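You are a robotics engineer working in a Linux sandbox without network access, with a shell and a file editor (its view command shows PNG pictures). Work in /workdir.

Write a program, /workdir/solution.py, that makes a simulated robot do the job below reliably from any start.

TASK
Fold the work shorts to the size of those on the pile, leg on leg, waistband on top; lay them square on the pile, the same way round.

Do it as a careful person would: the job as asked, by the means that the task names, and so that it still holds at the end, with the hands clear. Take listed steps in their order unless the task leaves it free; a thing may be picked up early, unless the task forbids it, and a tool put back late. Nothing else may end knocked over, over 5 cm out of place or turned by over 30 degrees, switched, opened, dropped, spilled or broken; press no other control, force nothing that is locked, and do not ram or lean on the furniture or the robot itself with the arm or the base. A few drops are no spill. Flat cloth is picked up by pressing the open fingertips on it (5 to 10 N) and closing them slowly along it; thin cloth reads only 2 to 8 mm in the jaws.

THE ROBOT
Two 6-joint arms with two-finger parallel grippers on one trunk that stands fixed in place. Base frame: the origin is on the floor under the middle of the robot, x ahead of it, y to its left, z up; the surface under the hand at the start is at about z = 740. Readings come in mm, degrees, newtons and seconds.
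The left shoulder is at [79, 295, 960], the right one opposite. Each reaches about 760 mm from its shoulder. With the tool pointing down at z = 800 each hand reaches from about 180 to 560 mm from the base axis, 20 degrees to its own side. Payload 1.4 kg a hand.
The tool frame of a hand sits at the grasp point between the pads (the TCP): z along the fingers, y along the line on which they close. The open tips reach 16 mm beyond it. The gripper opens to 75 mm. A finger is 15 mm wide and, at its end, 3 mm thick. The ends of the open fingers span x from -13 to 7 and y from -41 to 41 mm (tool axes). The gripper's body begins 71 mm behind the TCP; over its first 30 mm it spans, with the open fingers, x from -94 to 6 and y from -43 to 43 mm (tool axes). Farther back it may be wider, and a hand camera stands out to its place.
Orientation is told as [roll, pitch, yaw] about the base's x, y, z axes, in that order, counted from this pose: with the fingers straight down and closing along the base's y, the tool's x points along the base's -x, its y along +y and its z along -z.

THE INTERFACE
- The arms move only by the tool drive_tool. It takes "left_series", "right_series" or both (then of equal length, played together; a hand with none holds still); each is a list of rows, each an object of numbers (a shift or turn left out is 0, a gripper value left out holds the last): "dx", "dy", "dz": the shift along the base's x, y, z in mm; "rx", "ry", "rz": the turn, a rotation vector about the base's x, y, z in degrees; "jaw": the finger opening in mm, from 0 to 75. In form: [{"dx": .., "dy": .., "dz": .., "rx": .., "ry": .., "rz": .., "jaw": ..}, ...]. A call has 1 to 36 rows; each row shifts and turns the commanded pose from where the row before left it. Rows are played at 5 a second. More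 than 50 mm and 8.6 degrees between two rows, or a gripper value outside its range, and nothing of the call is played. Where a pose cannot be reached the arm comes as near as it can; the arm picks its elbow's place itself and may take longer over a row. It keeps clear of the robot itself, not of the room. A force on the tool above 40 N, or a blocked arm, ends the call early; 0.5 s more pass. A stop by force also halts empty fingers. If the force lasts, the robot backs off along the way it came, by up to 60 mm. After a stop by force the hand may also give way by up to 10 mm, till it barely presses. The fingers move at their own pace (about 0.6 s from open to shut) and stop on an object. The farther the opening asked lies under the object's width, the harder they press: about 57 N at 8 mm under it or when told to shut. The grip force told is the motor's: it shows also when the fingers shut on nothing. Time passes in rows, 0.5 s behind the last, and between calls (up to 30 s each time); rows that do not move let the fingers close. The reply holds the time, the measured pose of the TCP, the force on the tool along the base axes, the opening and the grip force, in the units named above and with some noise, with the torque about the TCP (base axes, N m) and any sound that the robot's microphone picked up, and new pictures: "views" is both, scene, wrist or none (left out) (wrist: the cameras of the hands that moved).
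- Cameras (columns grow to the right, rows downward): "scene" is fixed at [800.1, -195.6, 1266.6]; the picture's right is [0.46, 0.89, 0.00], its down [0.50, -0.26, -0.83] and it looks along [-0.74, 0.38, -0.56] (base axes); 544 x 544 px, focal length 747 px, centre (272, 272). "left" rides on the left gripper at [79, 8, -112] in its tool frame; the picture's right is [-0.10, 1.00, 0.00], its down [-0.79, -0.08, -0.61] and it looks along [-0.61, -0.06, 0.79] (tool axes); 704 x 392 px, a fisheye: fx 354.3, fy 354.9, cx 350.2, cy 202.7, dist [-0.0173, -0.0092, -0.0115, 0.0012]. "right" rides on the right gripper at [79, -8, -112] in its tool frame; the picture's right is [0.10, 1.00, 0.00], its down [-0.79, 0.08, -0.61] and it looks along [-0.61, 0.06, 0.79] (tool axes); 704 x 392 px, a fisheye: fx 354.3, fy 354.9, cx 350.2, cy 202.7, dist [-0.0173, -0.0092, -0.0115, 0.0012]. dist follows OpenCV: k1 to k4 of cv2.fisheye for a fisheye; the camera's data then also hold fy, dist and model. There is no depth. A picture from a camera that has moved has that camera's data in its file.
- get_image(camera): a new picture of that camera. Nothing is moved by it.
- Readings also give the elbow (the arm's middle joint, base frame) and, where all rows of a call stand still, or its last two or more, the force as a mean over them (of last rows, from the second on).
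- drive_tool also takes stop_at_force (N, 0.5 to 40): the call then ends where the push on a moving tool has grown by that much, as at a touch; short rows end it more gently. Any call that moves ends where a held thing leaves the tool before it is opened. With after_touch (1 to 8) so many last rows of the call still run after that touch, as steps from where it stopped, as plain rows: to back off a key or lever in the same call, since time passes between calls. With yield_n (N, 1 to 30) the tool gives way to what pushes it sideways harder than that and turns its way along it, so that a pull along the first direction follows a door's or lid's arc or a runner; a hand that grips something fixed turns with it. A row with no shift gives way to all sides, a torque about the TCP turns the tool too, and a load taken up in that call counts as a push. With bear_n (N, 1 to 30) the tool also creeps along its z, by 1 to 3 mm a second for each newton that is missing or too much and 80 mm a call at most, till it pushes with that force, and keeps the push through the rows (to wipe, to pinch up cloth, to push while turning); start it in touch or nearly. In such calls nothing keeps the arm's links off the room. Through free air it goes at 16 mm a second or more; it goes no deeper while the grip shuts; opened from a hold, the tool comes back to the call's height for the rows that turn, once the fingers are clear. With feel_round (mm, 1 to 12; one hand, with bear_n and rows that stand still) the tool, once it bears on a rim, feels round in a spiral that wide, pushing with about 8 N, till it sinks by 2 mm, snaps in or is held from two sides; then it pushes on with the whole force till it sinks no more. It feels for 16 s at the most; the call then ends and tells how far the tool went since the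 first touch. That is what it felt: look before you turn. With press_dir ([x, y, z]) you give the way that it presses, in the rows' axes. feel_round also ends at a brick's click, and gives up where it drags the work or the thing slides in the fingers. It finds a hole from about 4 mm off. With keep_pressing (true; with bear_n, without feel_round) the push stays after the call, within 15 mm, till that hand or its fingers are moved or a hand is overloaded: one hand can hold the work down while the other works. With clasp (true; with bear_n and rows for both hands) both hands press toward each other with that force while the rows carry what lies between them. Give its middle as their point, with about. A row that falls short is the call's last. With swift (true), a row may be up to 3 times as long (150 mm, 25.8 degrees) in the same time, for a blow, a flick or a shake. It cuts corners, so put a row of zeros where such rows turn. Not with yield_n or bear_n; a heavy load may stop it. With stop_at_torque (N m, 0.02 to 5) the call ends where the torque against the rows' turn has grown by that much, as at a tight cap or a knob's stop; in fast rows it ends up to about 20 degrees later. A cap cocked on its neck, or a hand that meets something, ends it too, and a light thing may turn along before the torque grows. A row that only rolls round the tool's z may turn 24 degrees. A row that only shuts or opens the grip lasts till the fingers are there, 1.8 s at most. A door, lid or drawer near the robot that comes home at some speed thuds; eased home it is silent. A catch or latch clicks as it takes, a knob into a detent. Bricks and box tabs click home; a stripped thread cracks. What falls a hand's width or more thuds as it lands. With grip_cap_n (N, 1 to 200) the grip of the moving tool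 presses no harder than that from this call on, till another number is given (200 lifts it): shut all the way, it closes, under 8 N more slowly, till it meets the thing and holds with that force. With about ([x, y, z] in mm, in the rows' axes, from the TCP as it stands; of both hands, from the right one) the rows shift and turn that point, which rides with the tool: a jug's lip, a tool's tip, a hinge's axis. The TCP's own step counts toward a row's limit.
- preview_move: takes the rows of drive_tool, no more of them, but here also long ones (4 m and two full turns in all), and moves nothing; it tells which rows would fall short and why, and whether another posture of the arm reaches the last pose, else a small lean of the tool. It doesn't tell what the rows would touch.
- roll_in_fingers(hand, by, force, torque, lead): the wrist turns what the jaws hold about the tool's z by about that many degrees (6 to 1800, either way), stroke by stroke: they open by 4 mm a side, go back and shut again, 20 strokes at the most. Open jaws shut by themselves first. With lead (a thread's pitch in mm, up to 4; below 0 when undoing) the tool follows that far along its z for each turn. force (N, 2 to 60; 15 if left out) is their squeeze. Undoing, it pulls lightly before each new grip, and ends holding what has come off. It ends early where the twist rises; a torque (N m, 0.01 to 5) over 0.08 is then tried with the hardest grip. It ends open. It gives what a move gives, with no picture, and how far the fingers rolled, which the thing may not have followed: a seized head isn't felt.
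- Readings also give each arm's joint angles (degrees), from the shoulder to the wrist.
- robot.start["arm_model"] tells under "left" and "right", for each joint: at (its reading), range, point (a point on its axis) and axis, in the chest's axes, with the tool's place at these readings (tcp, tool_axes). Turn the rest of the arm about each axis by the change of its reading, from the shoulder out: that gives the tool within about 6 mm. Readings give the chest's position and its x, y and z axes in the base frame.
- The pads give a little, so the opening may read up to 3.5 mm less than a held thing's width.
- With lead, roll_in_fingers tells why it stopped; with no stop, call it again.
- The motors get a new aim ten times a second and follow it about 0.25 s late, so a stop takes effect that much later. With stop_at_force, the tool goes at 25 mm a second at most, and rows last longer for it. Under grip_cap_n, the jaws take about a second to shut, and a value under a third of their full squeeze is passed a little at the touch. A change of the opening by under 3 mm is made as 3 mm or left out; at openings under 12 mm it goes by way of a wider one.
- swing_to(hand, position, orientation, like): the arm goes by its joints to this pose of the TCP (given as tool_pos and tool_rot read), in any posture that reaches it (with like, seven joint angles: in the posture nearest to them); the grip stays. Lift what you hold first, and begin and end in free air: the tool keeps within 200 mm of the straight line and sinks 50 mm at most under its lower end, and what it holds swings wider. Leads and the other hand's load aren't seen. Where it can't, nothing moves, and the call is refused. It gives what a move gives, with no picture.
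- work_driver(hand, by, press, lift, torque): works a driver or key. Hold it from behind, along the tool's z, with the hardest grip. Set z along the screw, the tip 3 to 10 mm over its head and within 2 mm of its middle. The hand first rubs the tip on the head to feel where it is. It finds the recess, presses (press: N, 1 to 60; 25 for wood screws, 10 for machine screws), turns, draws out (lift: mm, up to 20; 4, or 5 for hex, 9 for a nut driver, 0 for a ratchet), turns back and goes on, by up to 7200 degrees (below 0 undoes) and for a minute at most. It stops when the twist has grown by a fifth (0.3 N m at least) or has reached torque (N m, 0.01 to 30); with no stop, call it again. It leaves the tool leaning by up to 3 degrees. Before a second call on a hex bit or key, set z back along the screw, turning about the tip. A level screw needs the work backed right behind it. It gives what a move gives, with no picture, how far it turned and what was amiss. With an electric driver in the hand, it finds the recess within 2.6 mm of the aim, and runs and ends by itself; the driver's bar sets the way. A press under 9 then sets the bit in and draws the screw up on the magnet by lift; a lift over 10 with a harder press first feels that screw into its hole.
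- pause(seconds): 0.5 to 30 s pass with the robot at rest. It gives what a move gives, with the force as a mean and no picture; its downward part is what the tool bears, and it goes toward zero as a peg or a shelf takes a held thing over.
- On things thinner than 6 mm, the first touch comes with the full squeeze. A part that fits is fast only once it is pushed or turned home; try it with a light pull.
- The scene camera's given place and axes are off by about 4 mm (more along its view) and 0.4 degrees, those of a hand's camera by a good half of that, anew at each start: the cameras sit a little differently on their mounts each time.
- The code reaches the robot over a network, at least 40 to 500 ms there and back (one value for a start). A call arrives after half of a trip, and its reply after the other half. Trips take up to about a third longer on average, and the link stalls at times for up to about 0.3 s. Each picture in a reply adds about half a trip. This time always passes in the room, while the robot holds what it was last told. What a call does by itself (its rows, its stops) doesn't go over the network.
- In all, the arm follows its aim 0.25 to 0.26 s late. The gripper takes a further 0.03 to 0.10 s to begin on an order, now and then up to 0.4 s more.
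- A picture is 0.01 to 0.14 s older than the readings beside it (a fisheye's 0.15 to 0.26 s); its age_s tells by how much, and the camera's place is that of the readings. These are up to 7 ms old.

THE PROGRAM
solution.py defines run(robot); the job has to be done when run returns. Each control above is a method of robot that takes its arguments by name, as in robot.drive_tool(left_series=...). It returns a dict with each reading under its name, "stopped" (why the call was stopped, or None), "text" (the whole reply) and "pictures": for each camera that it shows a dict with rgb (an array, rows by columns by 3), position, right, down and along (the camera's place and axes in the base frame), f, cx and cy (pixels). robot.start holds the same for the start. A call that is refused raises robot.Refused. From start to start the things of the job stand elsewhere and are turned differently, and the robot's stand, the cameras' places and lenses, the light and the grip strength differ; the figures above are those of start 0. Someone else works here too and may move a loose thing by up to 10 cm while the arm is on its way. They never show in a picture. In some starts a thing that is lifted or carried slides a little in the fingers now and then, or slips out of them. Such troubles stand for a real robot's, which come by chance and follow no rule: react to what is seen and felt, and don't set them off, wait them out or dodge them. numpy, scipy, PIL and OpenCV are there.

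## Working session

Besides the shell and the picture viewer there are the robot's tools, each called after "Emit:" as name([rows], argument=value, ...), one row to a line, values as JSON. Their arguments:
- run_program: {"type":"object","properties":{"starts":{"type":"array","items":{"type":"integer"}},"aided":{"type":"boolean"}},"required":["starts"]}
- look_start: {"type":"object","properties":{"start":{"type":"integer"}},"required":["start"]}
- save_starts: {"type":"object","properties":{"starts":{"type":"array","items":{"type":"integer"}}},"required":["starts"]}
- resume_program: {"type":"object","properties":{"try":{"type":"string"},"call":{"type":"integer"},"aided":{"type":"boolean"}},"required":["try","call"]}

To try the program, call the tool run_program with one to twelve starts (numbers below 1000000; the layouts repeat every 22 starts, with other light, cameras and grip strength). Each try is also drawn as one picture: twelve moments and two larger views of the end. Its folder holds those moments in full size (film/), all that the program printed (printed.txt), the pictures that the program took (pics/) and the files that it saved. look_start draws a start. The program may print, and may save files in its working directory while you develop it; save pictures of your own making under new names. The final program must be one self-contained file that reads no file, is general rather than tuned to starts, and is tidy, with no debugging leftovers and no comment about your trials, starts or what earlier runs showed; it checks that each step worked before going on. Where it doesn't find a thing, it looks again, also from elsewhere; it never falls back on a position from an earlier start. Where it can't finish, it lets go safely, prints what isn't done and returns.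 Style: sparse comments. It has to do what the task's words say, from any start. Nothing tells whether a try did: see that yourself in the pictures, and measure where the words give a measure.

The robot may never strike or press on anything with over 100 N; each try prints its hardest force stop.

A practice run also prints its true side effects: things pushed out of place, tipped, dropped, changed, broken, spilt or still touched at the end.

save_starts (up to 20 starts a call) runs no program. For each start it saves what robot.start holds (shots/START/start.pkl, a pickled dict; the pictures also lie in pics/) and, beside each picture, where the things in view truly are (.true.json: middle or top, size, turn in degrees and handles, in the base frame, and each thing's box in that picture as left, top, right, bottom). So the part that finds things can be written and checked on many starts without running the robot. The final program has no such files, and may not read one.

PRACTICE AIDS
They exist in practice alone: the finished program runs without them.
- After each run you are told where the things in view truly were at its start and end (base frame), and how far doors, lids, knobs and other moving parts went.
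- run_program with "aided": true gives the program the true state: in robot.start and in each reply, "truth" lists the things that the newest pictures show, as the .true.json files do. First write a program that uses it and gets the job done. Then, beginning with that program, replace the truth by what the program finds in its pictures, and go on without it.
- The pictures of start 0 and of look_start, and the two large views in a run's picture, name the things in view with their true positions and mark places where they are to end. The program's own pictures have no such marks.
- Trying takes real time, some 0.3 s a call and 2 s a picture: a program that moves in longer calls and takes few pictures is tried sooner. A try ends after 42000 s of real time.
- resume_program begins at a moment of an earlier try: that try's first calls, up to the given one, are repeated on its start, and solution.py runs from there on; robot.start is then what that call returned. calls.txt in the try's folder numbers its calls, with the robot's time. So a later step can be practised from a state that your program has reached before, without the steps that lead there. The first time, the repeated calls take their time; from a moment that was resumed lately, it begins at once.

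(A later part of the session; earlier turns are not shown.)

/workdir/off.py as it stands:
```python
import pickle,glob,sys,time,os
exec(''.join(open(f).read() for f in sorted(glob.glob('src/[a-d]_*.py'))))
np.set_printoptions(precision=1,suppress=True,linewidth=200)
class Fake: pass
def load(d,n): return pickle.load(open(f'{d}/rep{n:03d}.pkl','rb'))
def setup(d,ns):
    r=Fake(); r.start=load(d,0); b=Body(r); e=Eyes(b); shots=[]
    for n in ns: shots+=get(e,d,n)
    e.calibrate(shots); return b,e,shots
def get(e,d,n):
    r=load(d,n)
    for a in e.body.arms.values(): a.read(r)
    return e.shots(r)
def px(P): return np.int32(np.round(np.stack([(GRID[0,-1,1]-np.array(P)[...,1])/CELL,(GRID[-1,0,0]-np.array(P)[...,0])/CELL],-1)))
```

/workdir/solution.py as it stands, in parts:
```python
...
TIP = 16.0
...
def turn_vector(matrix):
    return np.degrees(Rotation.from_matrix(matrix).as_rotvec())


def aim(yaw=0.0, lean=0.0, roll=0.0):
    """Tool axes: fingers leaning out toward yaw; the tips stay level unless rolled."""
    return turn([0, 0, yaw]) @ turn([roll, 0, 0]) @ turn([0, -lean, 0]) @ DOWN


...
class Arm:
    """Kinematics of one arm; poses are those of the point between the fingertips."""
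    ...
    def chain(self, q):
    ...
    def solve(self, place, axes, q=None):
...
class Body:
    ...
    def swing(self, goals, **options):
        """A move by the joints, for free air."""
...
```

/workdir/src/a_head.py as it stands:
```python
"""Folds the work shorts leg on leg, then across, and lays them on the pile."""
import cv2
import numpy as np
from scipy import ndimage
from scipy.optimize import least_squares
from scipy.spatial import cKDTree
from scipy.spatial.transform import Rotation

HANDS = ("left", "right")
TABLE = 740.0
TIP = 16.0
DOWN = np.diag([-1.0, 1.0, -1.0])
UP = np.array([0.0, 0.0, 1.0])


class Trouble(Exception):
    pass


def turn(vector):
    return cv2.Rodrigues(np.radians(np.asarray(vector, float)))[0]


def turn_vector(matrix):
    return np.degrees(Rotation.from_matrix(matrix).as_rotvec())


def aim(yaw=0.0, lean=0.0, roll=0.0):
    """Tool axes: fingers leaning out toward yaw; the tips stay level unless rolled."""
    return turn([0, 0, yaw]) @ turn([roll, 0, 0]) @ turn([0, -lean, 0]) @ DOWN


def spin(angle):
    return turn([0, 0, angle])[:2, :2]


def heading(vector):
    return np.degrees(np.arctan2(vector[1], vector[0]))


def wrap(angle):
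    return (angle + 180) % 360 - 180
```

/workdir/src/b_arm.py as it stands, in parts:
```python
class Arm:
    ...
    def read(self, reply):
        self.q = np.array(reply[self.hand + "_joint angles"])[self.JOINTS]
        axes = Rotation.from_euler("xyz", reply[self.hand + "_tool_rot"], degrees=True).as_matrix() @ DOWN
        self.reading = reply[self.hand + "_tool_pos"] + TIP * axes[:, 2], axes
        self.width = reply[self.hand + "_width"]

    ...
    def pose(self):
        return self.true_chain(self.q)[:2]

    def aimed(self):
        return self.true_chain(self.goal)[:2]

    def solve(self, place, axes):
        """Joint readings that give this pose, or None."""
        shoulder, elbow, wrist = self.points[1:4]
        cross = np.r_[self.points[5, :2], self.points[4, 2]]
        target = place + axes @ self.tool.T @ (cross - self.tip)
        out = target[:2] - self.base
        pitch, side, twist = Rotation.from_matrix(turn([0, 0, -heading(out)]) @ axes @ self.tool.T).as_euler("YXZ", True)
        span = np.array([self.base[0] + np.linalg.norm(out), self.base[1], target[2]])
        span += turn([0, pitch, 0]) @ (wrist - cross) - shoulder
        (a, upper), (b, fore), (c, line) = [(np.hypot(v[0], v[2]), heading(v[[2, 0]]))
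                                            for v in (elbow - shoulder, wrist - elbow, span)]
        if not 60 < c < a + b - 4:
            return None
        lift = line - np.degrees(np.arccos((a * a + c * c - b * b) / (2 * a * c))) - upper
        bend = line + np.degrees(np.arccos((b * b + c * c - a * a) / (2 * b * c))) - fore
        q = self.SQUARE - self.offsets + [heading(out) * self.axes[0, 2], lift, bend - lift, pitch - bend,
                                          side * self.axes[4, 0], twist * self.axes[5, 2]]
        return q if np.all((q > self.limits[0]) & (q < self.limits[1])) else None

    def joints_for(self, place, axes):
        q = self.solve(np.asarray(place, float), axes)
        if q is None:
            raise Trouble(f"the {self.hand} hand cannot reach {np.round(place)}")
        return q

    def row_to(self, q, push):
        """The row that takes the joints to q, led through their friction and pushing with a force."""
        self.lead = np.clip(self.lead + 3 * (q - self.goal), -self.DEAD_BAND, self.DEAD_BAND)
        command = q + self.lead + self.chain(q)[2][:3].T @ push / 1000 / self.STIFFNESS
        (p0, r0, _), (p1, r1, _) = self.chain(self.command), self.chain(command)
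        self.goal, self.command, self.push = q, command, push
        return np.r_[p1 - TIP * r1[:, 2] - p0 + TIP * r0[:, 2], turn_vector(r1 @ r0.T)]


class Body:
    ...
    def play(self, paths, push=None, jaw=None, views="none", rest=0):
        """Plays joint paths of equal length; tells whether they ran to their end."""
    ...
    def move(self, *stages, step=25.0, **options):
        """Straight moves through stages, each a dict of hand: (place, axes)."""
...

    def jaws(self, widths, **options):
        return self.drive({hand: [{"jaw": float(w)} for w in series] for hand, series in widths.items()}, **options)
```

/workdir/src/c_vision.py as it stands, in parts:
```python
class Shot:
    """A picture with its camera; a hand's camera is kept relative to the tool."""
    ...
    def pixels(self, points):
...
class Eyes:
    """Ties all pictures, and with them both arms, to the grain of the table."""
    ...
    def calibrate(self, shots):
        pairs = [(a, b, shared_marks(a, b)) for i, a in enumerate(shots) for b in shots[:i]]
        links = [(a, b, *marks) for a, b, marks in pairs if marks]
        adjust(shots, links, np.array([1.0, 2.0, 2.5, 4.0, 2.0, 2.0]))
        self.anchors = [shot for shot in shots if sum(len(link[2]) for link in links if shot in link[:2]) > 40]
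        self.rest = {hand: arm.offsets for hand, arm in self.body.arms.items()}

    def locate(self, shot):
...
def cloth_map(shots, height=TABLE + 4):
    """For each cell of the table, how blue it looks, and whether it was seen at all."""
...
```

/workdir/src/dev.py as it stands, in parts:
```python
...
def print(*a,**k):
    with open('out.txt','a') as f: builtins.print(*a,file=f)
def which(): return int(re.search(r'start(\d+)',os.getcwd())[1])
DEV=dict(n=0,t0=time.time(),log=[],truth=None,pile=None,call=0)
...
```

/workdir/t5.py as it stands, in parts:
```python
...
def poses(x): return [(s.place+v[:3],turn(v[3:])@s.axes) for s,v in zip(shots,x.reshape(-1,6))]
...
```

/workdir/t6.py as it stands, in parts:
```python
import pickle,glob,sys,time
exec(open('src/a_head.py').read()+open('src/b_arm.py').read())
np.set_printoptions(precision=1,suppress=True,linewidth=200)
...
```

View /workdir/tmp/a.png

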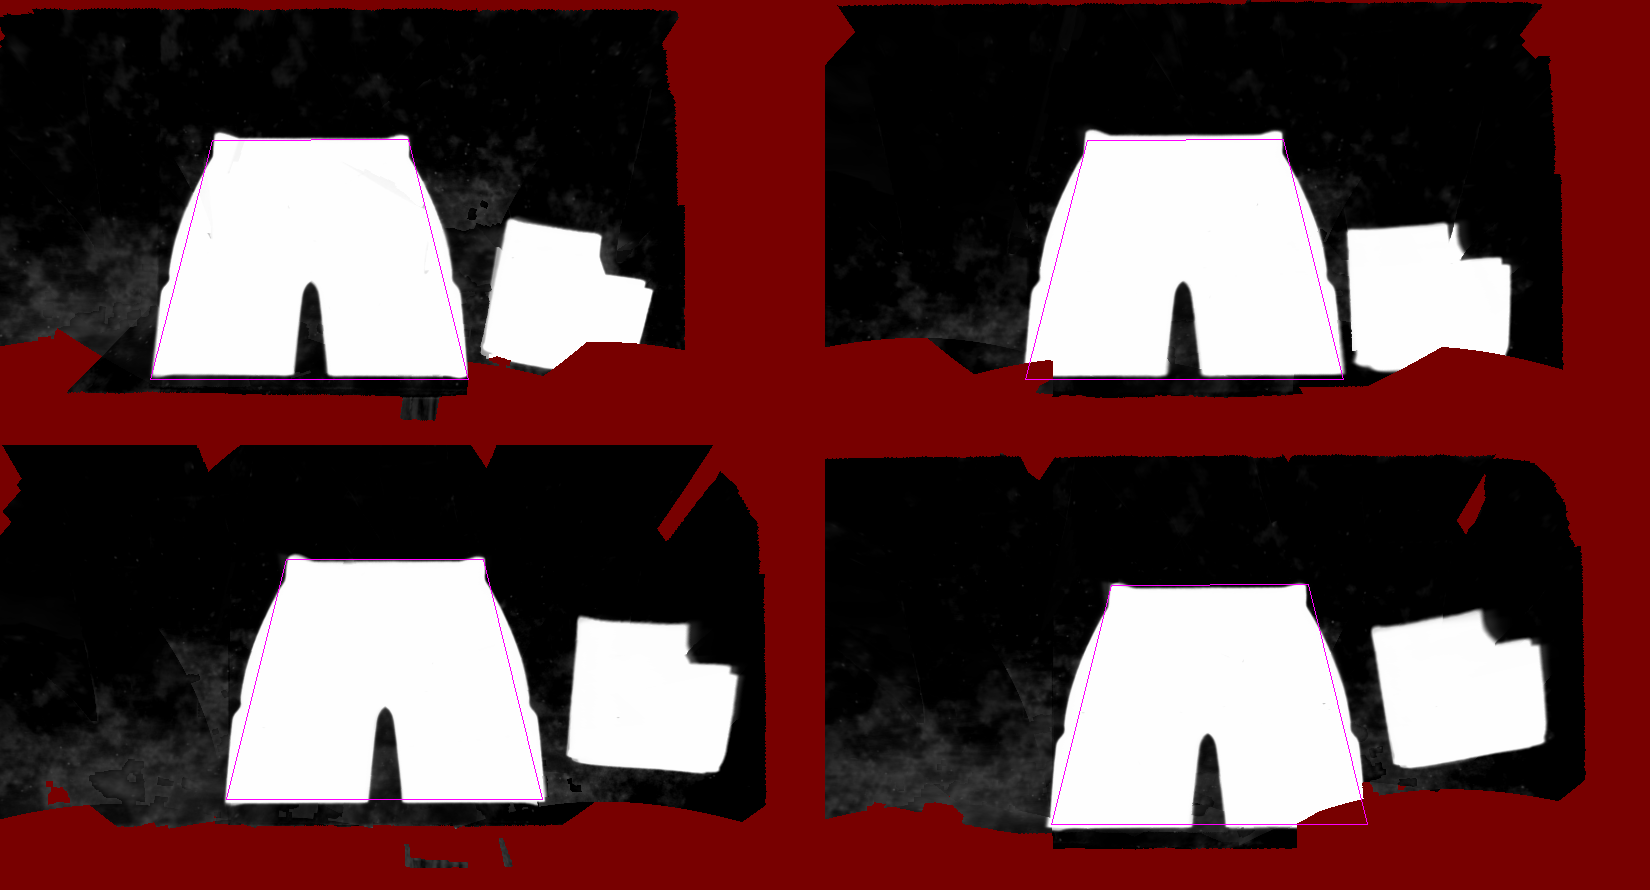

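```bash
cd /workdir; sed -n 4p runs/004_start0/printed.txt | cut -c1-1500; cat > t8.py <<'E'
exec(open('off.py').read())
im=[]
for st,n in ((0,5),(9,5)):
    r=load(f'runs/007_start{st}',n); s=Shot(r['pictures']['scene']); a=s.rgb[...,::-1].copy()
    for x in (120,):
      for z,c in ((813,(0,255,0)),(873,(0,0,255))):
        cv2.polylines(a,[np.int32(s.pixels(np.array([[x,-420,z],[x,420,z],[-100,420,z]],float)))],False,c)
    im.append(a)
for st in (3,6):
    r=pickle.load(open(f'shots/{st}/start.pkl','rb')); s=Shot(r['pictures']['scene']); a=s.rgb[...,::-1].copy()
    for x in (120,):
      for z,c in ((813,(0,255,0)),(873,(0,0,255))):
        cv2.polylines(a,[np.int32(s.pixels(np.array([[-100,-420,z],[x,-420,z],[x,420,z],[-100,420,z]],float)))],False,c)
    im.append(a)
cv2.imwrite('tmp/a.png',(np.hstack([i[:400] for i in im[:3]])/255)**.6*255)
E
python3 t8.py
```

```text
{'stopped': None, 'text': "left hand would fall short: row 16, 17, 18, 19, 20, 21, 22, 23, 24, 25, 26 (row 16: the arm would meet the robot's body; short by 5.0 mm and 0.0 degrees; no clear posture reaches the last pose from here)", 'left hand would fall short': "row 16, 17, 18, 19, 20, 21, 22, 23, 24, 25, 26 (row 16: the arm would meet the robot's body; short by 5.0 mm and 0.0 degrees; no clear posture reaches the last pose from here)", 'truth': [{'name': 'work shorts', 'centre': [428.0, 80.0, 743.0], 'corners': [[190.0, 397.0, 747.0], [190.0, -237.0, 746.0], [670.0, -118.0, 747.0], [669.0, 275.0, 751.0]], 'top_z': 758.0, 'own_corners': [[190.0, 397.0, 747.0], [190.0, -237.0, 746.0], [670.0, -118.0, 747.0], [669.0, 275.0, 751.0]], 'lies_open': 1.0, 'neck': [670.0, 80.0, 742.0]}, {'name': 'folded work shorts', 'centre': [331.0, -448.0, 764.0], 'size': [317.0, 278.0, 16.0], 'yaw': -99.0, 'tilt': 0,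 'foot_top_z': [756.0, 772.0]}, {'name': 'folded work shorts', 'centre': [338.0, -442.0, 748.0], 'size': [317.0, 278.0, 16.0], 'yaw': -102.0, 'tilt': 0, 'foot_top_z': [740.0, 756.0]}], 'pictures': {}}[ WARN:0@0.251] global loadsave.cpp:1063 imwrite_ Unsupported depth image for selected encoder is fallbacked to CV_8U.
```

View /workdir/tmp/a.png

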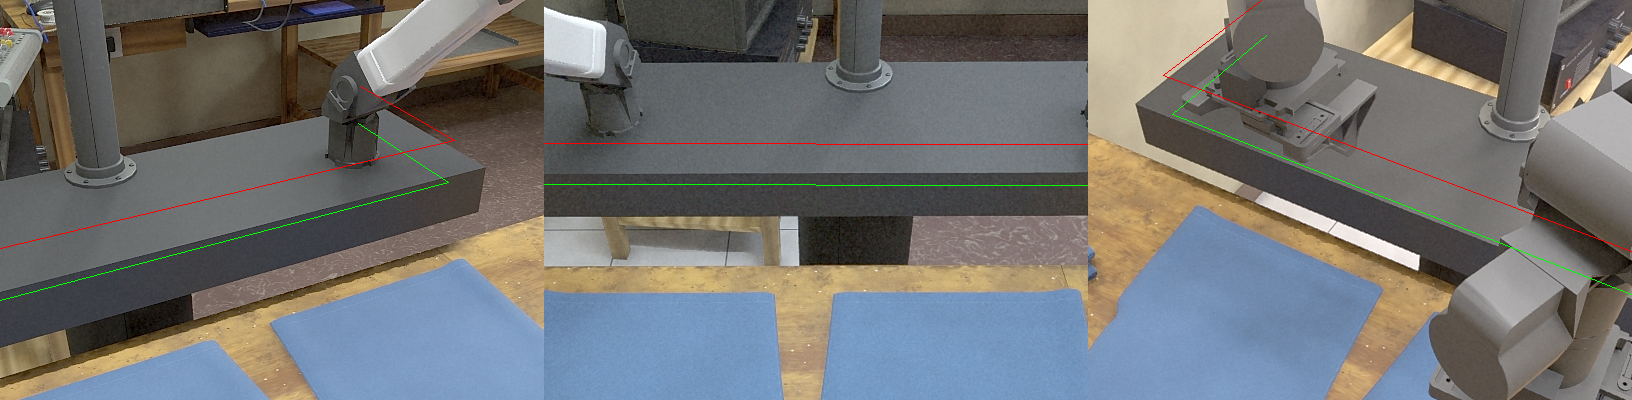

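```bash
cd /workdir; cat > t8.py <<'E'
exec(open('off.py').read())
S={st:Shot(pickle.load(open(f'shots/{st}/start.pkl','rb'))['pictures']['scene']) for st in (0,9,3)}
def f(p):
    x,y,zt,zb=p
    return np.r_[S[0].pixels(np.array([x,y,zt]))-[484,169],S[0].pixels(np.array([x,y,zb]))-[479,211],S[3].pixels(np.array([x,-y,zt]))-[47,103],S[3].pixels(np.array([x,-y,zb]))-[57,140],S[9].pixels(np.array([x,0,zt]))[1]-173,S[9].pixels(np.array([x,0,zb]))[1]-216]
r=least_squares(f,[150,420,880,820]); print(r.x,r.fun)
E
python3 t8.py
cat > exp.py <<'E'
def run(robot):
    b=Body(robot); k=which(); rng=np.random.default_rng(k)
    b.swing({'left':((330,450,950),aim()),'right':((400,-250,900),aim())},jaw={'right':75 if k%2==0 else 3},rest=3)
    a=b.arms['right']; out=[]
    p0,r0,_=a.chain(a.command)
    while len(out)<250:
        P=np.array([340,rng.uniform(-520,330),rng.choice([742,760,790,830,880,930])]); R=aim(rng.uniform(-130,130),rng.uniform(-30,50),rng.choice([0,rng.uniform(-35,35)]))
        if any(a.solve(P-[d,0,0],R) is None for d in (0,50,100)): continue
        row=dict(zip(('dx','dy','dz','rx','ry','rz'),np.r_[P-TIP*R[:,2]-p0+TIP*r0[:,2],turn_vector(R@r0.T)].tolist()))
        t=robot.preview_move(right_series=[row]+[{'dx':-6}]*35)['text']
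        m=re.search(r'\(row (\d+): ([^;]*); short by ([\d.]+)',t)
        out.append((P,R,(340-6*(int(m[1])-1),m[2],float(m[3])) if m else None,t))
    pickle.dump(out,open('prev.pkl','wb'))
E
cat > mk.sh <<'E'
cat src/[a-e]_*.py src/dev.py exp.py > solution.py; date
E
sh mk.sh
```

```text
[153.  445.3 847.  784.9] [ 0.4 -4.4 -2.  -3.8  1.  -2.6  1.4 -1.5  6.7  4.7]
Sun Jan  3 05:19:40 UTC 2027
```

Emit:
run_program(starts=[0,1], aided=true)

```text
start 0: the program ran to its end; ended at 17 s after 251 calls; force stops 0; side effects: none; picture: runs/008_start0/film.png
truly, at the start (base frame, mm): work shorts middle [428.0, 80.0, 743.0], its own corners (two of the hem, then the upper outer ends) [[190.0, 397.0, 747.0], [190.0, -237.0, 746.0], [670.0, -118.0, 747.0], [669.0, 275.0, 751.0]], the middle of its top edge [670.0, 80.0, 742.0], 100% lying open; folded work shorts middle [331.0, -448.0, 764.0], turned -99.0 degrees; folded work shorts middle [338.0, -442.0, 748.0], turned -102.0 degrees
truly, at the end (base frame, mm): work shorts middle [428.0, 80.0, 743.0], its own corners (two of the hem, then the upper outer ends) [[190.0, 397.0, 747.0], [190.0, -237.0, 746.0], [670.0, -118.0, 747.0], [669.0, 275.0, 751.0]], the middle of its top edge [670.0, 80.0, 742.0], 100% lying open; folded work shorts middle [331.0, -448.0, 764.0], turned -99.0 degrees; folded work shorts middle [338.0, -442.0, 748.0], turned -102.0 degrees

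start 1: the program ran to its end; ended at 71 s after 251 calls; force stops 0; side effects: none; picture: runs/008_start1/film.png
truly, at the start (base frame, mm): work shorts middle [478.0, -70.0, 743.0], its own corners (two of the hem, then the upper outer ends) [[240.0, 247.0, 747.0], [240.0, -387.0, 746.0], [720.0, -268.0, 747.0], [719.0, 125.0, 751.0]], the middle of its top edge [720.0, -70.0, 742.0], 100% lying open
truly, at the end (base frame, mm): work shorts middle [478.0, -70.0, 743.0], its own corners (two of the hem, then the upper outer ends) [[240.0, 247.0, 747.0], [240.0, -387.0, 746.0], [720.0, -268.0, 747.0], [719.0, 125.0, 751.0]], the middle of its top edge [720.0, -70.0, 742.0], 100% lying open; folded work shorts middle [464.0, -594.0, 764.0], turned -81.0 degrees; folded work shorts middle [469.0, -587.0, 748.0], turned -84.0 degrees
```

```bash
cd /workdir; cat > t9.py <<'E'
exec(open('off.py').read())
from collections import Counter
for st in (0,1):
    d=f'runs/008_start{st}'; D=pickle.load(open(d+'/prev.pkl','rb')); a=Arm('right',load(d,0))
    print(Counter(o[2][1] if o[2] else None for o in D), sum(1 for o in D if o[2] and o[2][0]==340))
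    D=[(np.r_[o[2][0]+3,o[0][1:]],o[1]) for o in D if o[2] and 'body' in o[2][1] and o[2][0]<340]
    P=np.array([o[0] for o in D]);R=np.array([o[1] for o in D])
    x0=np.array([[79,-8,-128,25],[-20,80,-95,12],[-70,-80,-95,12],[-70,45,-95,12],[-20,-45,-95,12],[-44,0,-170,45],[-85,0,-110,20],[0,40,0,8],[0,-40,0,8]],float)
    def gap(x):
        x=x.reshape(-1,4); Q=P[:,None]+np.einsum('nij,kj->nki',R,x[:,:3])
        o=np.stack([Q[...,0]-150,abs(Q[...,1])-450,abs(Q[...,2]-863)-30],-1)
        return (np.linalg.norm(np.maximum(o,0),axis=-1)+np.minimum(o.max(-1),0)-x[:,3])
    f=least_squares(lambda x:np.r_[gap(x).min(1)/2,(x-x0.ravel())/15],x0.ravel(),loss='soft_l1')
    g=gap(f.x); print(np.c_[f.x.reshape(-1,4),np.bincount(g.argmin(1),minlength=len(x0))],np.percentile(g.min(1),[0,5,25,50,75,90,95,100]))
E
python3 t9.py
```

```text
Counter({"the arm would meet the robot's body": 194, None: 49, 'joint 6 at its end (1 is at the shoulder)': 6, 'joint 4, 6 at its end (1 is at the shoulder)': 1}) 0
[[  94.7  -15.4 -163.8    9.    30. ]
 [   2.    53.1  -85.2   23.2   44. ]
 [ -69.8  -72.7  -97.8    4.2    4. ]
 [ -77.8   54.4 -102.3   22.6   24. ]
 [   6.8  -54.6  -77.2   18.1   41. ]
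 [ -28.9   14.5 -168.4   42.6    8. ]
 [ -87.3   -1.6 -107.7   23.6    1. ]
 [   5.7   43.3  -29.7   16.2   19. ]
 [  19.2  -22.2   23.7   18.8   23. ]] [-35.6 -13.6  -3.4  -0.1   3.6   8.7  15.5  43.5]
Counter({"the arm would meet the robot's body": 176, None: 65, 'joint 6 at its end (1 is at the shoulder)': 8, 'the arm would meet the other arm': 1}) 0
[[  84.6  -11.3 -148.6   23.9   77. ]
 [   8.8   67.2 -102.4   -4.    17. ]
 [ -47.8  -55.1  -98.1    5.8   11. ]
 [ -74.9   40.8  -94.6   10.8   11. ]
 [ -19.6  -49.2  -94.7   -3.2    3. ]
 [ -45.8   -6.2 -201.3   42.7    8. ]
 [ -85.    -0.  -110.    20.     0. ]
 [   0.1   34.1   -5.1   -0.7   27. ]
 [  16.4  -44.7   12.    12.    22. ]] [-35.6 -23.1  -4.7   0.    5.4  15.3  26.5  89. ]
```

```bash
cd /workdir; cat > t9.py <<'E'
exec(open('off.py').read())
for st in (0,1):
    d=f'runs/008_start{st}'; D=pickle.load(open(d+'/prev.pkl','rb')); a=Arm('right',load(d,0))
    D=[(np.r_[o[2][0]+o[2][2],o[0][1:]],o[1]) for o in D if o[2] and 'body' in o[2][1] and o[2][0]<340]
    P=np.array([o[0] for o in D]);R=np.array([o[1] for o in D])
    w=37*(1-st)
    x0=np.array([[79,-8,-128,20],[-20,45+w,-95,5],[-70,-45-w,-95,5],[-70,45+w,-95,5],[-20,-45-w,-95,5],[-44,0,-170,40],[-85,0,-110,15],[0,w+3,0,5],[0,-w-3,0,5],[150,450,820,30]],float)
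    def gap(x):
        x=x.reshape(-1,4); bx=x[-1]; x=x[:-1]; Q=P[:,None]+np.einsum('nij,kj->nki',R,x[:,:3])
        o=np.stack([Q[...,0]-bx[0],abs(Q[...,1])-bx[1],abs(Q[...,2]-bx[2])-bx[3]],-1)
        return (np.linalg.norm(np.maximum(o,0),axis=-1)+np.minimum(o.max(-1),0)-x[:,3])
    sg=np.r_[[2,2,2,8],[6]*32,[50]*4]
    f=least_squares(lambda x:np.r_[gap(x).min(1)/2,(x-x0.ravel())/sg],x0.ravel(),loss='cauchy',f_scale=2)
    g=gap(f.x); print(np.c_[f.x.reshape(-1,4),np.bincount(g.argmin(1),minlength=len(x0))],np.percentile(g.min(1),[0,5,25,50,75,90,95,100]))
    for p,r,e in zip(P,R,g.min(1)):
        if e>8: print(p,p+r@[79,-8,-128],a.solve(p,r),round(e))
E
python3 t9.py
```

```text
[[  86.7   -8.5 -144.5   21.5   36. ]
 [ -13.6   40.6  -72.9   36.6   42. ]
 [ -71.6  -75.9  -93.2   -1.     3. ]
 [ -81.5   62.8  -80.1   13.3   17. ]
 [   8.8  -64.2  -76.5    7.3   21. ]
 [ -44.    -0.  -170.    40.     0. ]
 [ -85.    -0.  -110.    15.     0. ]
 [  -4.5   32.2   -8.3   24.3   37. ]
 [  -4.2  -31.3   -8.5   24.2   38. ]
 [ 154.9  439.9  825.8   37.6    0. ]] [-26.   -3.5  -1.2   0.1   1.9   9.6  40.4  72.3]
[ 166.  -392.3  930. ] [ 162.2 -444.5 1071.2] [ -6.9 -33.6 138.7  76.1 101.5 -83.8] 49
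[ 174.  -184.2  930. ] [  27.5 -186.1  965.1] [ 78.2 -56.2 149.4  64.3 131.4  84.2] 42
[206.   54.4 830. ] [ 94.2  96.  922. ] [ 71.3  25.7 103.5  48.2 110.7 101.3] 12
[ 250.  -230.7  830. ] [ 137.8 -262.5  925.3] [ 20.8 -17.3 150.8  27.7  92.9   8.4] 49
[ 213.  -194.6  790. ] [ 311.1 -232.   898. ] [ 41.7  20.9 128.2  54.4  83.6 -85. ] 11
[ 219.  -280.4  790. ] [ 134.5 -274.1  914.5] [ -5.7  -2.9 151.7  28.2  82.8  16.1] 20
[ 179.  -199.2  930. ] [ 118.9 -184.6 1067.3] [ -4.8 -41.2 145.8  67.6  66.   64. ] 39
[ 223.  -389.6  930. ] [  83.3 -367.8  981.9] [-40.4 -49.  146.3  48.   73.  -22.9] 72
[ 218.  -268.7  830. ] [ 104.2 -201.8  902.5] [ 23.1 -39.6 162.9  36.3 111.9  58.3] 14
[ 154. -344.  930.] [ 212.4 -352.6 1068.6] None 38
[ 158.  -314.2  880. ] [ 210.6 -396.9  994.4] [  8.3 -12.1 139.1  74.5  85.3 -80.8] 12
[ 144.  -312.7  930. ] [ 116.4 -335.4 1076.3] [ 10.3 -15.1 131.4  81.2  95.  -15.4] 49
[ 182.  -467.6  930. ] [ 107.2 -357.9 1001. ] [-73.9 -34.6 141.1  46.   69.4   8.7] 50
[ 164.  -402.4  930. ] [ 117.4 -293.3 1022.9] [-10.1 -20.5 134.   70.9 123.9  30.8] 42
[ 191.  -276.6  930. ] [ 146.7 -202.6 1053.5] [-13.4 -42.7 140.1  72.1  86.2  68.3] 45
[ 181.  -326.5  930. ] [ 191.  -207.4 1021.8] [ -1.  -38.1 136.9  80.5 110.8 102.4] 49
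[ 210.  -255.4  790. ] [ 137.3 -265.2  921.5] [ 12.7   2.9 146.2  33.4  89.5  11.4] 35
[ 186.  -332.6  880. ] [  93.8 -215.8  903.6] [ 41.6 -10.2 148.   71.8 138.7  92.9] 16
[ 237.  -162.6  880. ] [ 135.2 -242.9  956.8] [ 38.6 -26.8 146.2  33.   91.8   3.5] 45
[ 225.  -313.9  790. ] [ 129.9 -304.4  906.4] [ -5.5  -6.3 153.2  25.5  90.7   5. ] 33
[[  82.3   -8.5 -144.2   14.1   62. ]
 [ -13.8   32.6  -94.4    7.3   14. ]
 [ -71.4  -40.   -95.5    0.1    3. ]
 [ -85.7   44.   -99.2   -1.4   12. ]
 [  -0.7  -44.3  -88.    -1.2   20. ]
 [ -39.2    0.3 -177.9   36.1    2. ]
 [ -85.     0.  -110.    15.     0. ]
 [  -3.1   -1.3  -16.9   15.1   44. ]
 [  -4.6   -8.8   -3.1    7.2   19. ]
 [ 164.9  434.3  834.5   43.7    0. ]] [-12.2  -5.6  -1.6   0.2   2.6  27.1  49.6 108.1]
[ 162.  -287.1  930. ] [  64.9 -372.8 1006.9] [-12.7 -55.3 142.5  74.5  69.  -47.2] 50
[ 215.  -188.4  930. ] [ 113.9 -265.  1011.3] [ 34.7 -35.1 137.9  51.7  89.6   2.6] 68
[ 227.  -284.4  790. ] [ 129.9 -307.8  902.7] [ 11.5  -8.7 155.4  23.1  94.6  -4.3] 26
[ 226.  -340.3  930. ] [ 235.4 -339.7 1080.3] [ 35.2 -37.2 147.8  69.1 119.8 -90.6] 70
[ 133.  -335.7  930. ] [  52.4 -359.3 1055. ] [-14.7 -37.5 137.1  78.5  89.1 -25.5] 48
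[ 275.  -285.2  930. ] [ 138.  -276.3  991.9] [  8.6 -37.5 141.6  42.9  98.7  13.1] 108
[ 287.  -322.1  880. ] [ 151.6 -309.1  944.8] [  4.3 -30.5 150.5  27.9 102.8   1.9] 64
[ 211.  -385.3  830. ] [ 139.2 -294.   925.8] [-26.8 -24.1 154.6  33.   99.   27.7] 28
[ 135.  -333.9  930. ] [  47.4 -365.8 1048.3] [-25.1 -37.2 136.8  78.8  82.3 -32.5] 47
[ 250. -204.  880.] [ 114.7 -227.2  942.1] [ 35.3 -34.5 151.6  32.5 105.7  24.6] 61
[ 199.  -326.1  930. ] [ 103.4 -432.   978.3] [ -55.   -56.2  148.5   78.8   45.5 -113.6] 55
[ 162.  -406.4  742. ] [ 138.  -465.8  878.4] [-28.   24.5 142.4  31.6  93.  -56.6] 15
[ 150. -328.  930.] [  57.1 -370.9 1040.5] [  1.4 -49.7 140.6  75.1  92.6 -30. ] 50
[235.  -44.5 790. ] [ 288.5 -105.7  916.8] [ 62.4  23.8 117.8  38.   89.2 -63.1] 14
[ 189.  -345.9  930. ] [  91.2 -312.5 1039.6] [-19.7 -32.9 134.8  66.6  90.7   3.5] 54
[ 196.  -291.6  880. ] [ 207.7 -259.1 1026.6] [-43.  -34.2 153.1  64.3  71.5  79.7] 14
[ 159.  -199.5  742. ] [ 188.  -312.6  837.2] [ 22.8  25.2 143.6  30.   62.8 -48. ] 9
[ 288.  -234.3  930. ] [ 139.8 -246.9  953.8] [ 41.6 -38.2 149.9  29.6 127.8  15.5] 69
[ 272.  -207.5  880. ] [ 144.5 -276.7  920.7] [ 22.4 -41.5 158.9  20.   88.   -2.2] 38
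[ 152. -287.  930.] [  71.  -251.1 1051.9] [-33.4 -43.  140.9  77.4  75.   19.8] 45
[ 206.  -267.1  790. ] [ 144.5 -305.1  922.2] [ 12.7   3.2 146.4  34.3  88.   -8.2] 31
[ 134.  -419.8  930. ] [ 109.2 -289.2 1000.9] [-61.7 -56.7 145.2  60.9  94.1  28.9] 48
[ 220.  -383.3  830. ] [ 105.9 -366.5  927. ] [-28.9 -22.2 153.6  31.1  84.9 -15.7] 37
[ 182.  -246.2  880. ] [ 130.5 -364.6  957.7] [ 12.9 -52.5 154.1  57.   71.6 -51.4] 8
```

```bash
cd /workdir; python3 - <<'E'
s=open('src/b_arm.py').read()
s=s.replace('''    def solve(self, place, axes):
        """Joint readings that give this pose, or None."""''','''    def solve(self, place, axes, spare=0.0):
        """Joint readings that give this pose with so many degrees and mm to spare, or None."""''')
s=s.replace("if not 60 < c < a + b - 4:","if not 60 < c < a + b - 1 - 2 * spare:")
s=s.replace("np.all((q > self.limits[0]) & (q < self.limits[1]))","np.all((q > self.limits[0] + spare) & (q < self.limits[1] - spare))")
s=s.replace('''    def joints_for(self''','''    def clearance(self, place, axes, width):
        """Room between the hand and the robot's beam, the arm's foot or the table."""
        half = width / 2
        balls = np.array([[84, 0, -144, 26], [-42, 0, -178, 42]] + [
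            [x, side * y, z, r] for side in (1, -1)
            for x, y, z, r in ([-5, 30 + 0.45 * half, -85, 20], [-78, 35 + 0.7 * half, -90, 14], [-4, half, -12, 18])])
        centres = place + balls[:, :3] @ axes.T
        beam = np.linalg.norm(np.maximum(np.abs(centres - [0, 0, 829]) - [160, 440, 39], 0), axis=1)
        foot = np.linalg.norm(centres[:, :2] - self.base, axis=1) - np.where(centres[:, 2] > 850, 85, 0)
        table = np.where(balls[:, 2] < -50, centres[:, 2] - TABLE + 8, np.inf)
        return np.min(np.min([beam, foot, table], axis=0) - balls[:, 3])

    def pose_like(self, place, yaw, lean, roll=0.0, width=0.0, yaw_cost=1.0, rise=0.0):
        """The reachable pose at this place that is nearest to the given yaw and lean."""
        place = np.asarray(place, float)
        choices = [(y, l) for y in np.arange(-60, 61, 4.0) for l in np.arange(-40, 71, 2.0) - lean]
        for more_yaw, more_lean in sorted(choices, key=lambda c: np.hypot(yaw_cost * c[0], c[1])):
            axes = aim(yaw + more_yaw, lean + more_lean, roll)
            if all(self.clearance(p, axes, width) > 8 and self.solve(p, axes, 5) is not None
                   for p in (place, place + rise * UP)):
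                return place, axes
        raise Trouble(f"the {self.hand} hand cannot reach {np.round(place)}")

    def joints_for(self''')
s=s.replace('''    def jaws(self''','''    def settle(self, hands, within=3.0, **options):
        """Leads joints that friction has left short of their goal the rest of the way."""
        arms = [self.arms[hand] for hand in hands]
        if all(np.linalg.norm(arm.pose()[0] - arm.aimed()[0]) < within for arm in arms):
            return True
        for arm in arms:
            short = arm.goal - arm.q
            wanted = np.where(short * arm.lead > 0, arm.lead + short, 0.8 * np.sign(short) * arm.DEAD_BAND)
            arm.lead = np.where(np.abs(short) > 0.2, wanted, arm.lead)
        return self.play({arm.hand: [arm.goal] for arm in arms}, **options)

    def jaws(self''')
s=s.replace("""        self.lead = np.clip(self.lead + 3 * (q - self.goal), -self.DEAD_BAND, self.DEAD_BAND)
""","""        if np.any(q != self.goal):
            self.lead = np.clip(self.lead + 3 * (q - self.goal), -self.DEAD_BAND, self.DEAD_BAND)
""")
open('src/b_arm.py','w').write(s)
E
cat > src/d_shape.py <<'E'
def patches(blue, seen):
    """Each piece of cloth, largest first: its cells, and the seen points of its outline."""
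    mask = (blue > 0).astype(np.uint8)
    cores, count = ndimage.label(cv2.distanceTransform(mask, cv2.DIST_L2, 5) > 35 / CELL)
    if not count:
        return []
    away, nearest = ndimage.distance_transform_edt(cores == 0, return_indices=True)
    owner = cores[tuple(nearest)] * mask * (away < 70 / CELL)
    bare = seen & (blue <= 0)
    found = []
    for label in range(1, count + 1):
        piece = owner == label
        rim = (piece & ndimage.binary_dilation(bare)) | (bare & ndimage.binary_dilation(piece))
        found.append((GRID[piece], GRID[rim]))
    return sorted(found, key=lambda piece: -len(piece[0]))


class Frame:
    """Axes on the table: u runs toward the waistband, v to its left."""

    def __init__(self, origin, yaw):
        self.origin, self.yaw = np.array(origin, float), float(yaw)

    def world(self, points):
        return self.origin + np.asarray(points, float) @ spin(self.yaw).T

    def local(self, points):
        return (np.asarray(points, float)[..., :2] - self.origin) @ spin(self.yaw)

    def at(self, u, v, height=0.0):
        return np.r_[self.world([u, v]), TABLE + height]


class Shorts:
    """The shorts lying open; the frame starts midway between the hems."""

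    def __init__(self, cells, rim):
        centre, tree, few = cells.mean(axis=0), cKDTree(rim), rim[::4]

        def lopsided(x):
            frame = Frame(centre + spin(x[0]) @ [0, x[1]], x[0])
            return tree.query(frame.world(frame.local(few) * [1, -1]))[0]

        yaw = min(np.arange(-90, 90, 3.0), key=lambda a: np.minimum(lopsided([a, 0]), 30).mean())
        best = minimize(lambda x: np.log1p((lopsided(x) / 3) ** 2).mean(), [yaw, 0], method="Nelder-Mead",
                        options={"initial_simplex": [[yaw, 0], [yaw + 2, 0], [yaw, 6]], "xatol": 0.05}).x
        frame = Frame(centre + spin(best[0]) @ [0, best[1]], best[0])
        u, v = frame.local(cells).T
        if u[np.abs(v) < 10].mean() < 0:
            frame.yaw = wrap(frame.yaw + 180)
        u, v = frame.local(rim).T
        hem = np.median(u[(u < u.min() + 25) & (np.abs(v) > 60)])
        middle = u[np.abs(v) < 5] - hem
        self.frame = Frame(frame.world([hem, 0]), frame.yaw)
        self.rim = self.frame.local(rim)
        self.length = np.median(u[(u > u.max() - 30) & (np.abs(v) < 120)]) - hem
        self.crotch = middle.min() if len(middle) else np.nan
        self.even = np.mean(lopsided(best) < 8)

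    def half_width(self, u):
        near = np.abs(self.rim[np.abs(self.rim[:, 0] - u) < 6, 1])
        return np.median(near[near > near.max() - 25])


E
sed -i 's/from scipy.optimize import least_squares/from scipy.optimize import least_squares, minimize/' src/a_head.py
cat > src/e_job.py <<'E'
class Job:
    def __init__(self, robot):
        self.body = Body(robot)
        self.arms = self.body.arms
        self.eyes = Eyes(self.body)

    def survey(self):
        shots = self.eyes.shots()
        for number, (place, angles) in enumerate(SURVEY):
            self.body.swing({"left": (place, aim(*angles)),
                             "right": (np.multiply(place, [1, -1, 1]), aim(*np.multiply(angles, [-1, 1, -1])))},
                            views="both" if number == 1 else "wrist", rest=1)
            shots += self.eyes.shots()
        self.eyes.calibrate(shots)
        return shots

    def look(self):
        return [self.eyes.locate(shot) for shot in self.eyes.shots()]

    def pinch(self, poses, width, force=8.0, rows=6):
        body = self.body
        body.move({hand: (place + 10 * UP, axes) for hand, (place, axes) in poses.items()}, step=15)
        body.settle(poses)
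        body.move(poses, step=4, push={hand: -force * UP for hand in poses}, views="wrist")
        body.jaws({hand: np.r_[np.linspace(width, 14, rows)[1:], 0, 0] for hand in poses}, views="wrist")


SURVEY = [((520, 200, 935), (-20, 20, 0)), ((300, 450, 960), (-5, -8, 0)), ((310, 230, 960), (-95, 0, 0))]


E
cat > exp.py <<'E'
def lower_frame(sh,T0):
    def pts(T): return np.array([T['own_corners'][1][:2],T['own_corners'][2][:2],T['neck'][:2]])
    a=pts(T0); b=pts(DEV['truth'])
    F0=Frame([T0['own_corners'][0][0],T0['neck'][1]],0)
    A=F0.local(a); B=sh.frame.world(F0.local(b))
    ca,cb=A.mean(0),B.mean(0); M=(A-ca).T@(B-cb); yaw=np.degrees(np.arctan2(M[0,1]-M[1,0],M[0,0]+M[1,1]))
    return Frame(cb-spin(yaw)@ca,yaw)
def run(robot):
    j=Job(robot); b=j.body; A=j.arms; k=which(); T0=DEV['truth']
    P=dict(w=50,uH=50,uW=400,yawH=50,apex=.95,endH=-45)
    P.update({2:{},7:dict(w=40,uW=430),8:dict(yawH=80,endH=-60,uW=370),5:dict(w=60,apex=.8,endH=-20),0:{},9:{}}[k])
    shots=j.survey()
    sh=Shorts(*patches(*cloth_map(shots))[0]); F=sh.frame
    print(F.origin,F.yaw,sh.length,sh.crotch,sh.even,[sh.half_width(u) for u in (20,100,200,300,400,450)])
    w=P['w']; grasp={}; inner={}
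    for h,u,yaw,lean in (('right',P['uH'],P['yawH'],20),('left',P['uW'],-10,20)):
        for du in range(0,60,5):
            try: grasp[h]=A[h].pose_like(F.at(u+du,sh.half_width(u+du)-w/2*max(np.cos(np.radians(yaw)),.6)-12,2),yaw,lean,width=w,rise=45); break
            except Trouble: pass
        p,R=grasp[h]; inner[h]=F.local(p-R[:,1]*w/2); print(h,p,heading(R[:,1])-90,np.degrees(np.arccos(-R[2,2])),inner[h])
    b.swing({'left':(grasp['left'][0]+120*UP,grasp['left'][1]),'right':((330,0,900),aim(45,20))},jaw={h:w for h in HANDS})
    b.swing({h:(p+45*UP,R) for h,(p,R) in grasp.items()},views='wrist',rest=1)
    print([s.marks for s in j.look()])
    j.pinch(grasp,w)
    G=Frame([200,130+(P['uW']-400)*.8],0)
    def stage(G,s,z,oH,oW,dz=0):
        return {h:A[h].pose_like(G.at(inner[h][0],s*inner[h][1],z*inner[h][1]+dz),*o) for h,o in (('right',oH),('left',oW))}
    b.move({h:(p+25*UP,R) for h,(p,R) in grasp.items()},step=10,push={h:0*UP for h in HANDS})
    b.move(stage(G,.72,.62,(60,40),(-10,25)),step=20,views='both')
    G=lower_frame(sh,T0); print('lower',G.origin,G.yaw)
    b.move(stage(G,.35,.87*P['apex'],(35,35),(-15,28)),stage(G,0,P['apex'],(15,35),(-20,30)),step=20,views='both')
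    G=lower_frame(sh,T0); print('lower',G.origin,G.yaw)
    b.move(stage(G,-.4,.72,(0,20),(-25,33)),stage(G,-.75,.35,(P['endH']*.7,10),(-28,35)),step=20,views='both')
    G=lower_frame(sh,T0); print('lower',G.origin,G.yaw)
    end=stage(G,-1,0,(P['endH'],10),(-30,35),18)
    b.move(end,step=15,views='both')
    G=lower_frame(sh,T0); print('lower',G.origin,G.yaw)
    b.jaws({h:[25,50] for h in HANDS},views='wrist')
    b.move({h:(p+[0,-15,60],R) for h,(p,R) in end.items()} if 0 else {h:A[h].pose_like(p+[0,-15,70],heading(R[:,1])-90,20) for h,(p,R) in end.items()},step=15)
    b.swing({'left':((480,200,960),aim(-50,15)),'right':((310,-150,960),aim(70,0))},jaw={h:75 for h in HANDS},views='both',rest=1)
E
sh mk.sh
```

```text
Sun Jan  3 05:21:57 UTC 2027
```

Emit:
run_program(starts=[2,7,8,5,0,9], aided=true)

```text
start 2: the program crashed; ended at 34 s after 12 calls; force stops 0; side effects: none; picture: runs/009_start2/film.png
truly, at the start (base frame, mm): work shorts middle [428.0, -20.0, 743.0], its own corners (two of the hem, then the upper outer ends) [[190.0, 297.0, 747.0], [190.0, -337.0, 746.0], [670.0, -218.0, 747.0], [669.0, 175.0, 751.0]], the middle of its top edge [670.0, -20.0, 742.0], 100% lying open; folded work shorts middle [338.0, -514.0, 764.0], turned -86.0 degrees; folded work shorts middle [343.0, -507.0, 748.0], turned -88.0 degrees
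truly, at the end (base frame, mm): work shorts middle [428.0, -20.0, 743.0], its own corners (two of the hem, then the upper outer ends) [[190.0, 297.0, 747.0], [190.0, -337.0, 746.0], [670.0, -218.0, 747.0], [669.0, 175.0, 751.0]], the middle of its top edge [670.0, -20.0, 742.0], 100% lying open; folded work shorts middle [338.0, -514.0, 764.0], turned -86.0 degrees; folded work shorts middle [343.0, -507.0, 748.0], turned -88.0 degrees
Traceback (most recent call last):
  File "solution.py", line 585, in run
    end=stage(G,-1,0,(P['endH'],10),(-30,35),18)
  File "solution.py", line 577, in stage
    return {h:A[h].pose_like(G.at(inner[h][0],s*inner[h][1],z*inner[h][1]+dz),*o) for h,o in (('right',oH),('left',oW))}
              ~~~~~~~~~~~~~~^^^^^^^^^^^^^^^^^^^^^^^^^^^^^^^^^^^^^^^^^^^^^^^^^^^^^
  File "solution.py", line 144, in pose_like
    raise Trouble(f"the {self.hand} hand cannot reach {np.round(place)}")
<run_path>.Trouble: the left hand cannot reach [ 594. -181.  758.]

start 7: the program crashed; ended at 58 s after 13 calls; force stops 0; side effects: work shorts is still touched; picture: runs/009_start7/film.png
truly, at the start (base frame, mm): work shorts middle [428.0, -20.0, 743.0], its own corners (two of the hem, then the upper outer ends) [[190.0, 297.0, 747.0], [190.0, -337.0, 746.0], [670.0, -218.0, 747.0], [669.0, 175.0, 751.0]], the middle of its top edge [670.0, -20.0, 742.0], 100% lying open; folded work shorts middle [433.0, -532.0, 764.0], turned -96.0 degrees; folded work shorts middle [439.0, -527.0, 748.0], turned -98.0 degrees
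truly, at the end (base frame, mm): work shorts middle [465.0, -74.0, 749.0], its own corners (two of the hem, then the upper outer ends) [[423.0, 246.0, 744.0], [202.0, -327.0, 744.0], [680.0, -203.0, 745.0], [663.0, -102.0, 840.0]], the middle of its top edge [678.0, -6.0, 742.0], 75% lying open; folded work shorts middle [433.0, -532.0, 764.0], turned -96.0 degrees; folded work shorts middle [439.0, -527.0, 748.0], turned -98.0 degrees
Traceback (most recent call last):
  File "solution.py", line 585, in run
    end=stage(G,-1,0,(P['endH'],10),(-30,35),18)
  File "solution.py", line 577, in stage
    return {h:A[h].pose_like(G.at(inner[h][0],s*inner[h][1],z*inner[h][1]+dz),*o) for h,o in (('right',oH),('left',oW))}
              ~~~~~~~~~~~~~~^^^^^^^^^^^^^^^^^^^^^^^^^^^^^^^^^^^^^^^^^^^^^^^^^^^^^
  File "solution.py", line 144, in pose_like
    raise Trouble(f"the {self.hand} hand cannot reach {np.round(place)}")
<run_path>.Trouble: the left hand cannot reach [ 614. -159.  758.]

start 8: the program ran to its end; ended at 64 s after 16 calls; force stops 0; side effects: none; picture: runs/009_start8/film.png
truly, at the start (base frame, mm): work shorts middle [428.0, -20.0, 743.0], its own corners (two of the hem, then the upper outer ends) [[190.0, 297.0, 747.0], [190.0, -337.0, 746.0], [670.0, -218.0, 747.0], [669.0, 175.0, 751.0]], the middle of its top edge [670.0, -20.0, 742.0], 100% lying open; folded work shorts middle [372.0, -511.0, 764.0], turned -86.0 degrees; folded work shorts middle [378.0, -504.0, 748.0], turned -89.0 degrees
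truly, at the end (base frame, mm): work shorts middle [471.0, -93.0, 747.0], its own corners (two of the hem, then the upper outer ends) [[550.0, 181.0, 746.0], [186.0, -298.0, 744.0], [664.0, -198.0, 742.0], [673.0, -224.0, 750.0]], the middle of its top edge [670.0, -27.0, 762.0], 65% lying open; folded work shorts middle [372.0, -511.0, 764.0], turned -86.0 degrees; folded work shorts middle [378.0, -504.0, 748.0], turned -89.0 degrees

start 5: the program ran to its end; ended at 59 s after 17 calls; force stops 0; side effects: none; picture: runs/009_start5/film.png
truly, at the start (base frame, mm): work shorts middle [428.0, -20.0, 743.0], its own corners (two of the hem, then the upper outer ends) [[190.0, 297.0, 747.0], [190.0, -337.0, 746.0], [670.0, -218.0, 747.0], [669.0, 175.0, 751.0]], the middle of its top edge [670.0, -20.0, 742.0], 100% lying open; folded work shorts middle [372.0, -531.0, 764.0], turned -76.0 degrees; folded work shorts middle [376.0, -524.0, 748.0], turned -78.0 degrees
truly, at the end (base frame, mm): work shorts middle [453.0, -126.0, 748.0], its own corners (two of the hem, then the upper outer ends) [[295.0, -277.0, 772.0], [231.0, -321.0, 743.0], [697.0, -156.0, 745.0], [656.0, -174.0, 787.0]], the middle of its top edge [676.0, 1.0, 765.0], 50% lying open; folded work shorts middle [372.0, -531.0, 764.0], turned -76.0 degrees; folded work shorts middle [376.0, -524.0, 748.0], turned -78.0 degrees

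start 0: the program ran to its end; ended at 41 s after 16 calls; force stops 0; side effects: none; picture: runs/009_start0/film.png
truly, at the start (base frame, mm): work shorts middle [428.0, 80.0, 743.0], its own corners (two of the hem, then the upper outer ends) [[190.0, 397.0, 747.0], [190.0, -237.0, 746.0], [670.0, -118.0, 747.0], [669.0, 275.0, 751.0]], the middle of its top edge [670.0, 80.0, 742.0], 100% lying open; folded work shorts middle [331.0, -448.0, 764.0], turned -99.0 degrees; folded work shorts middle [338.0, -442.0, 748.0], turned -102.0 degrees
truly, at the end (base frame, mm): work shorts middle [428.0, 80.0, 743.0], its own corners (two of the hem, then the upper outer ends) [[190.0, 397.0, 747.0], [190.0, -237.0, 746.0], [670.0, -118.0, 747.0], [669.0, 275.0, 751.0]], the middle of its top edge [670.0, 80.0, 742.0], 100% lying open; folded work shorts middle [331.0, -448.0, 764.0], turned -99.0 degrees; folded work shorts middle [338.0, -442.0, 748.0], turned -102.0 degrees

start 9: the program crashed; ended at 30 s after 11 calls; force stops 0; side effects: none; picture: runs/009_start9/film.png
truly, at the start (base frame, mm): work shorts middle [478.0, -70.0, 743.0], its own corners (two of the hem, then the upper outer ends) [[240.0, 247.0, 747.0], [240.0, -387.0, 746.0], [720.0, -268.0, 747.0], [719.0, 125.0, 751.0]], the middle of its top edge [720.0, -70.0, 742.0], 100% lying open; folded work shorts middle [437.0, -601.0, 764.0], turned -93.0 degrees; folded work shorts middle [443.0, -596.0, 748.0], turned -96.0 degrees
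truly, at the end (base frame, mm): work shorts middle [478.0, -70.0, 743.0], its own corners (two of the hem, then the upper outer ends) [[240.0, 247.0, 747.0], [240.0, -387.0, 746.0], [720.0, -268.0, 747.0], [719.0, 125.0, 751.0]], the middle of its top edge [720.0, -70.0, 742.0], 100% lying open
Traceback (most recent call last):
  File "solution.py", line 583, in run
    b.move(stage(G,-.4,.72,(0,20),(-25,33)),stage(G,-.75,.35,(P['endH']*.7,10),(-28,35)),step=20,views='both')
                                            ~~~~~^^^^^^^^^^^^^^^^^^^^^^^^^^^^^^^^^^^^^^^
  File "solution.py", line 577, in stage
    return {h:A[h].pose_like(G.at(inner[h][0],s*inner[h][1],z*inner[h][1]+dz),*o) for h,o in (('right',oH),('left',oW))}
              ~~~~~~~~~~~~~~^^^^^^^^^^^^^^^^^^^^^^^^^^^^^^^^^^^^^^^^^^^^^^^^^^^^^
  File "solution.py", line 144, in pose_like
    raise Trouble(f"the {self.hand} hand cannot reach {np.round(place)}")
<run_path>.Trouble: the left hand cannot reach [ 630. -197.  798.]
```

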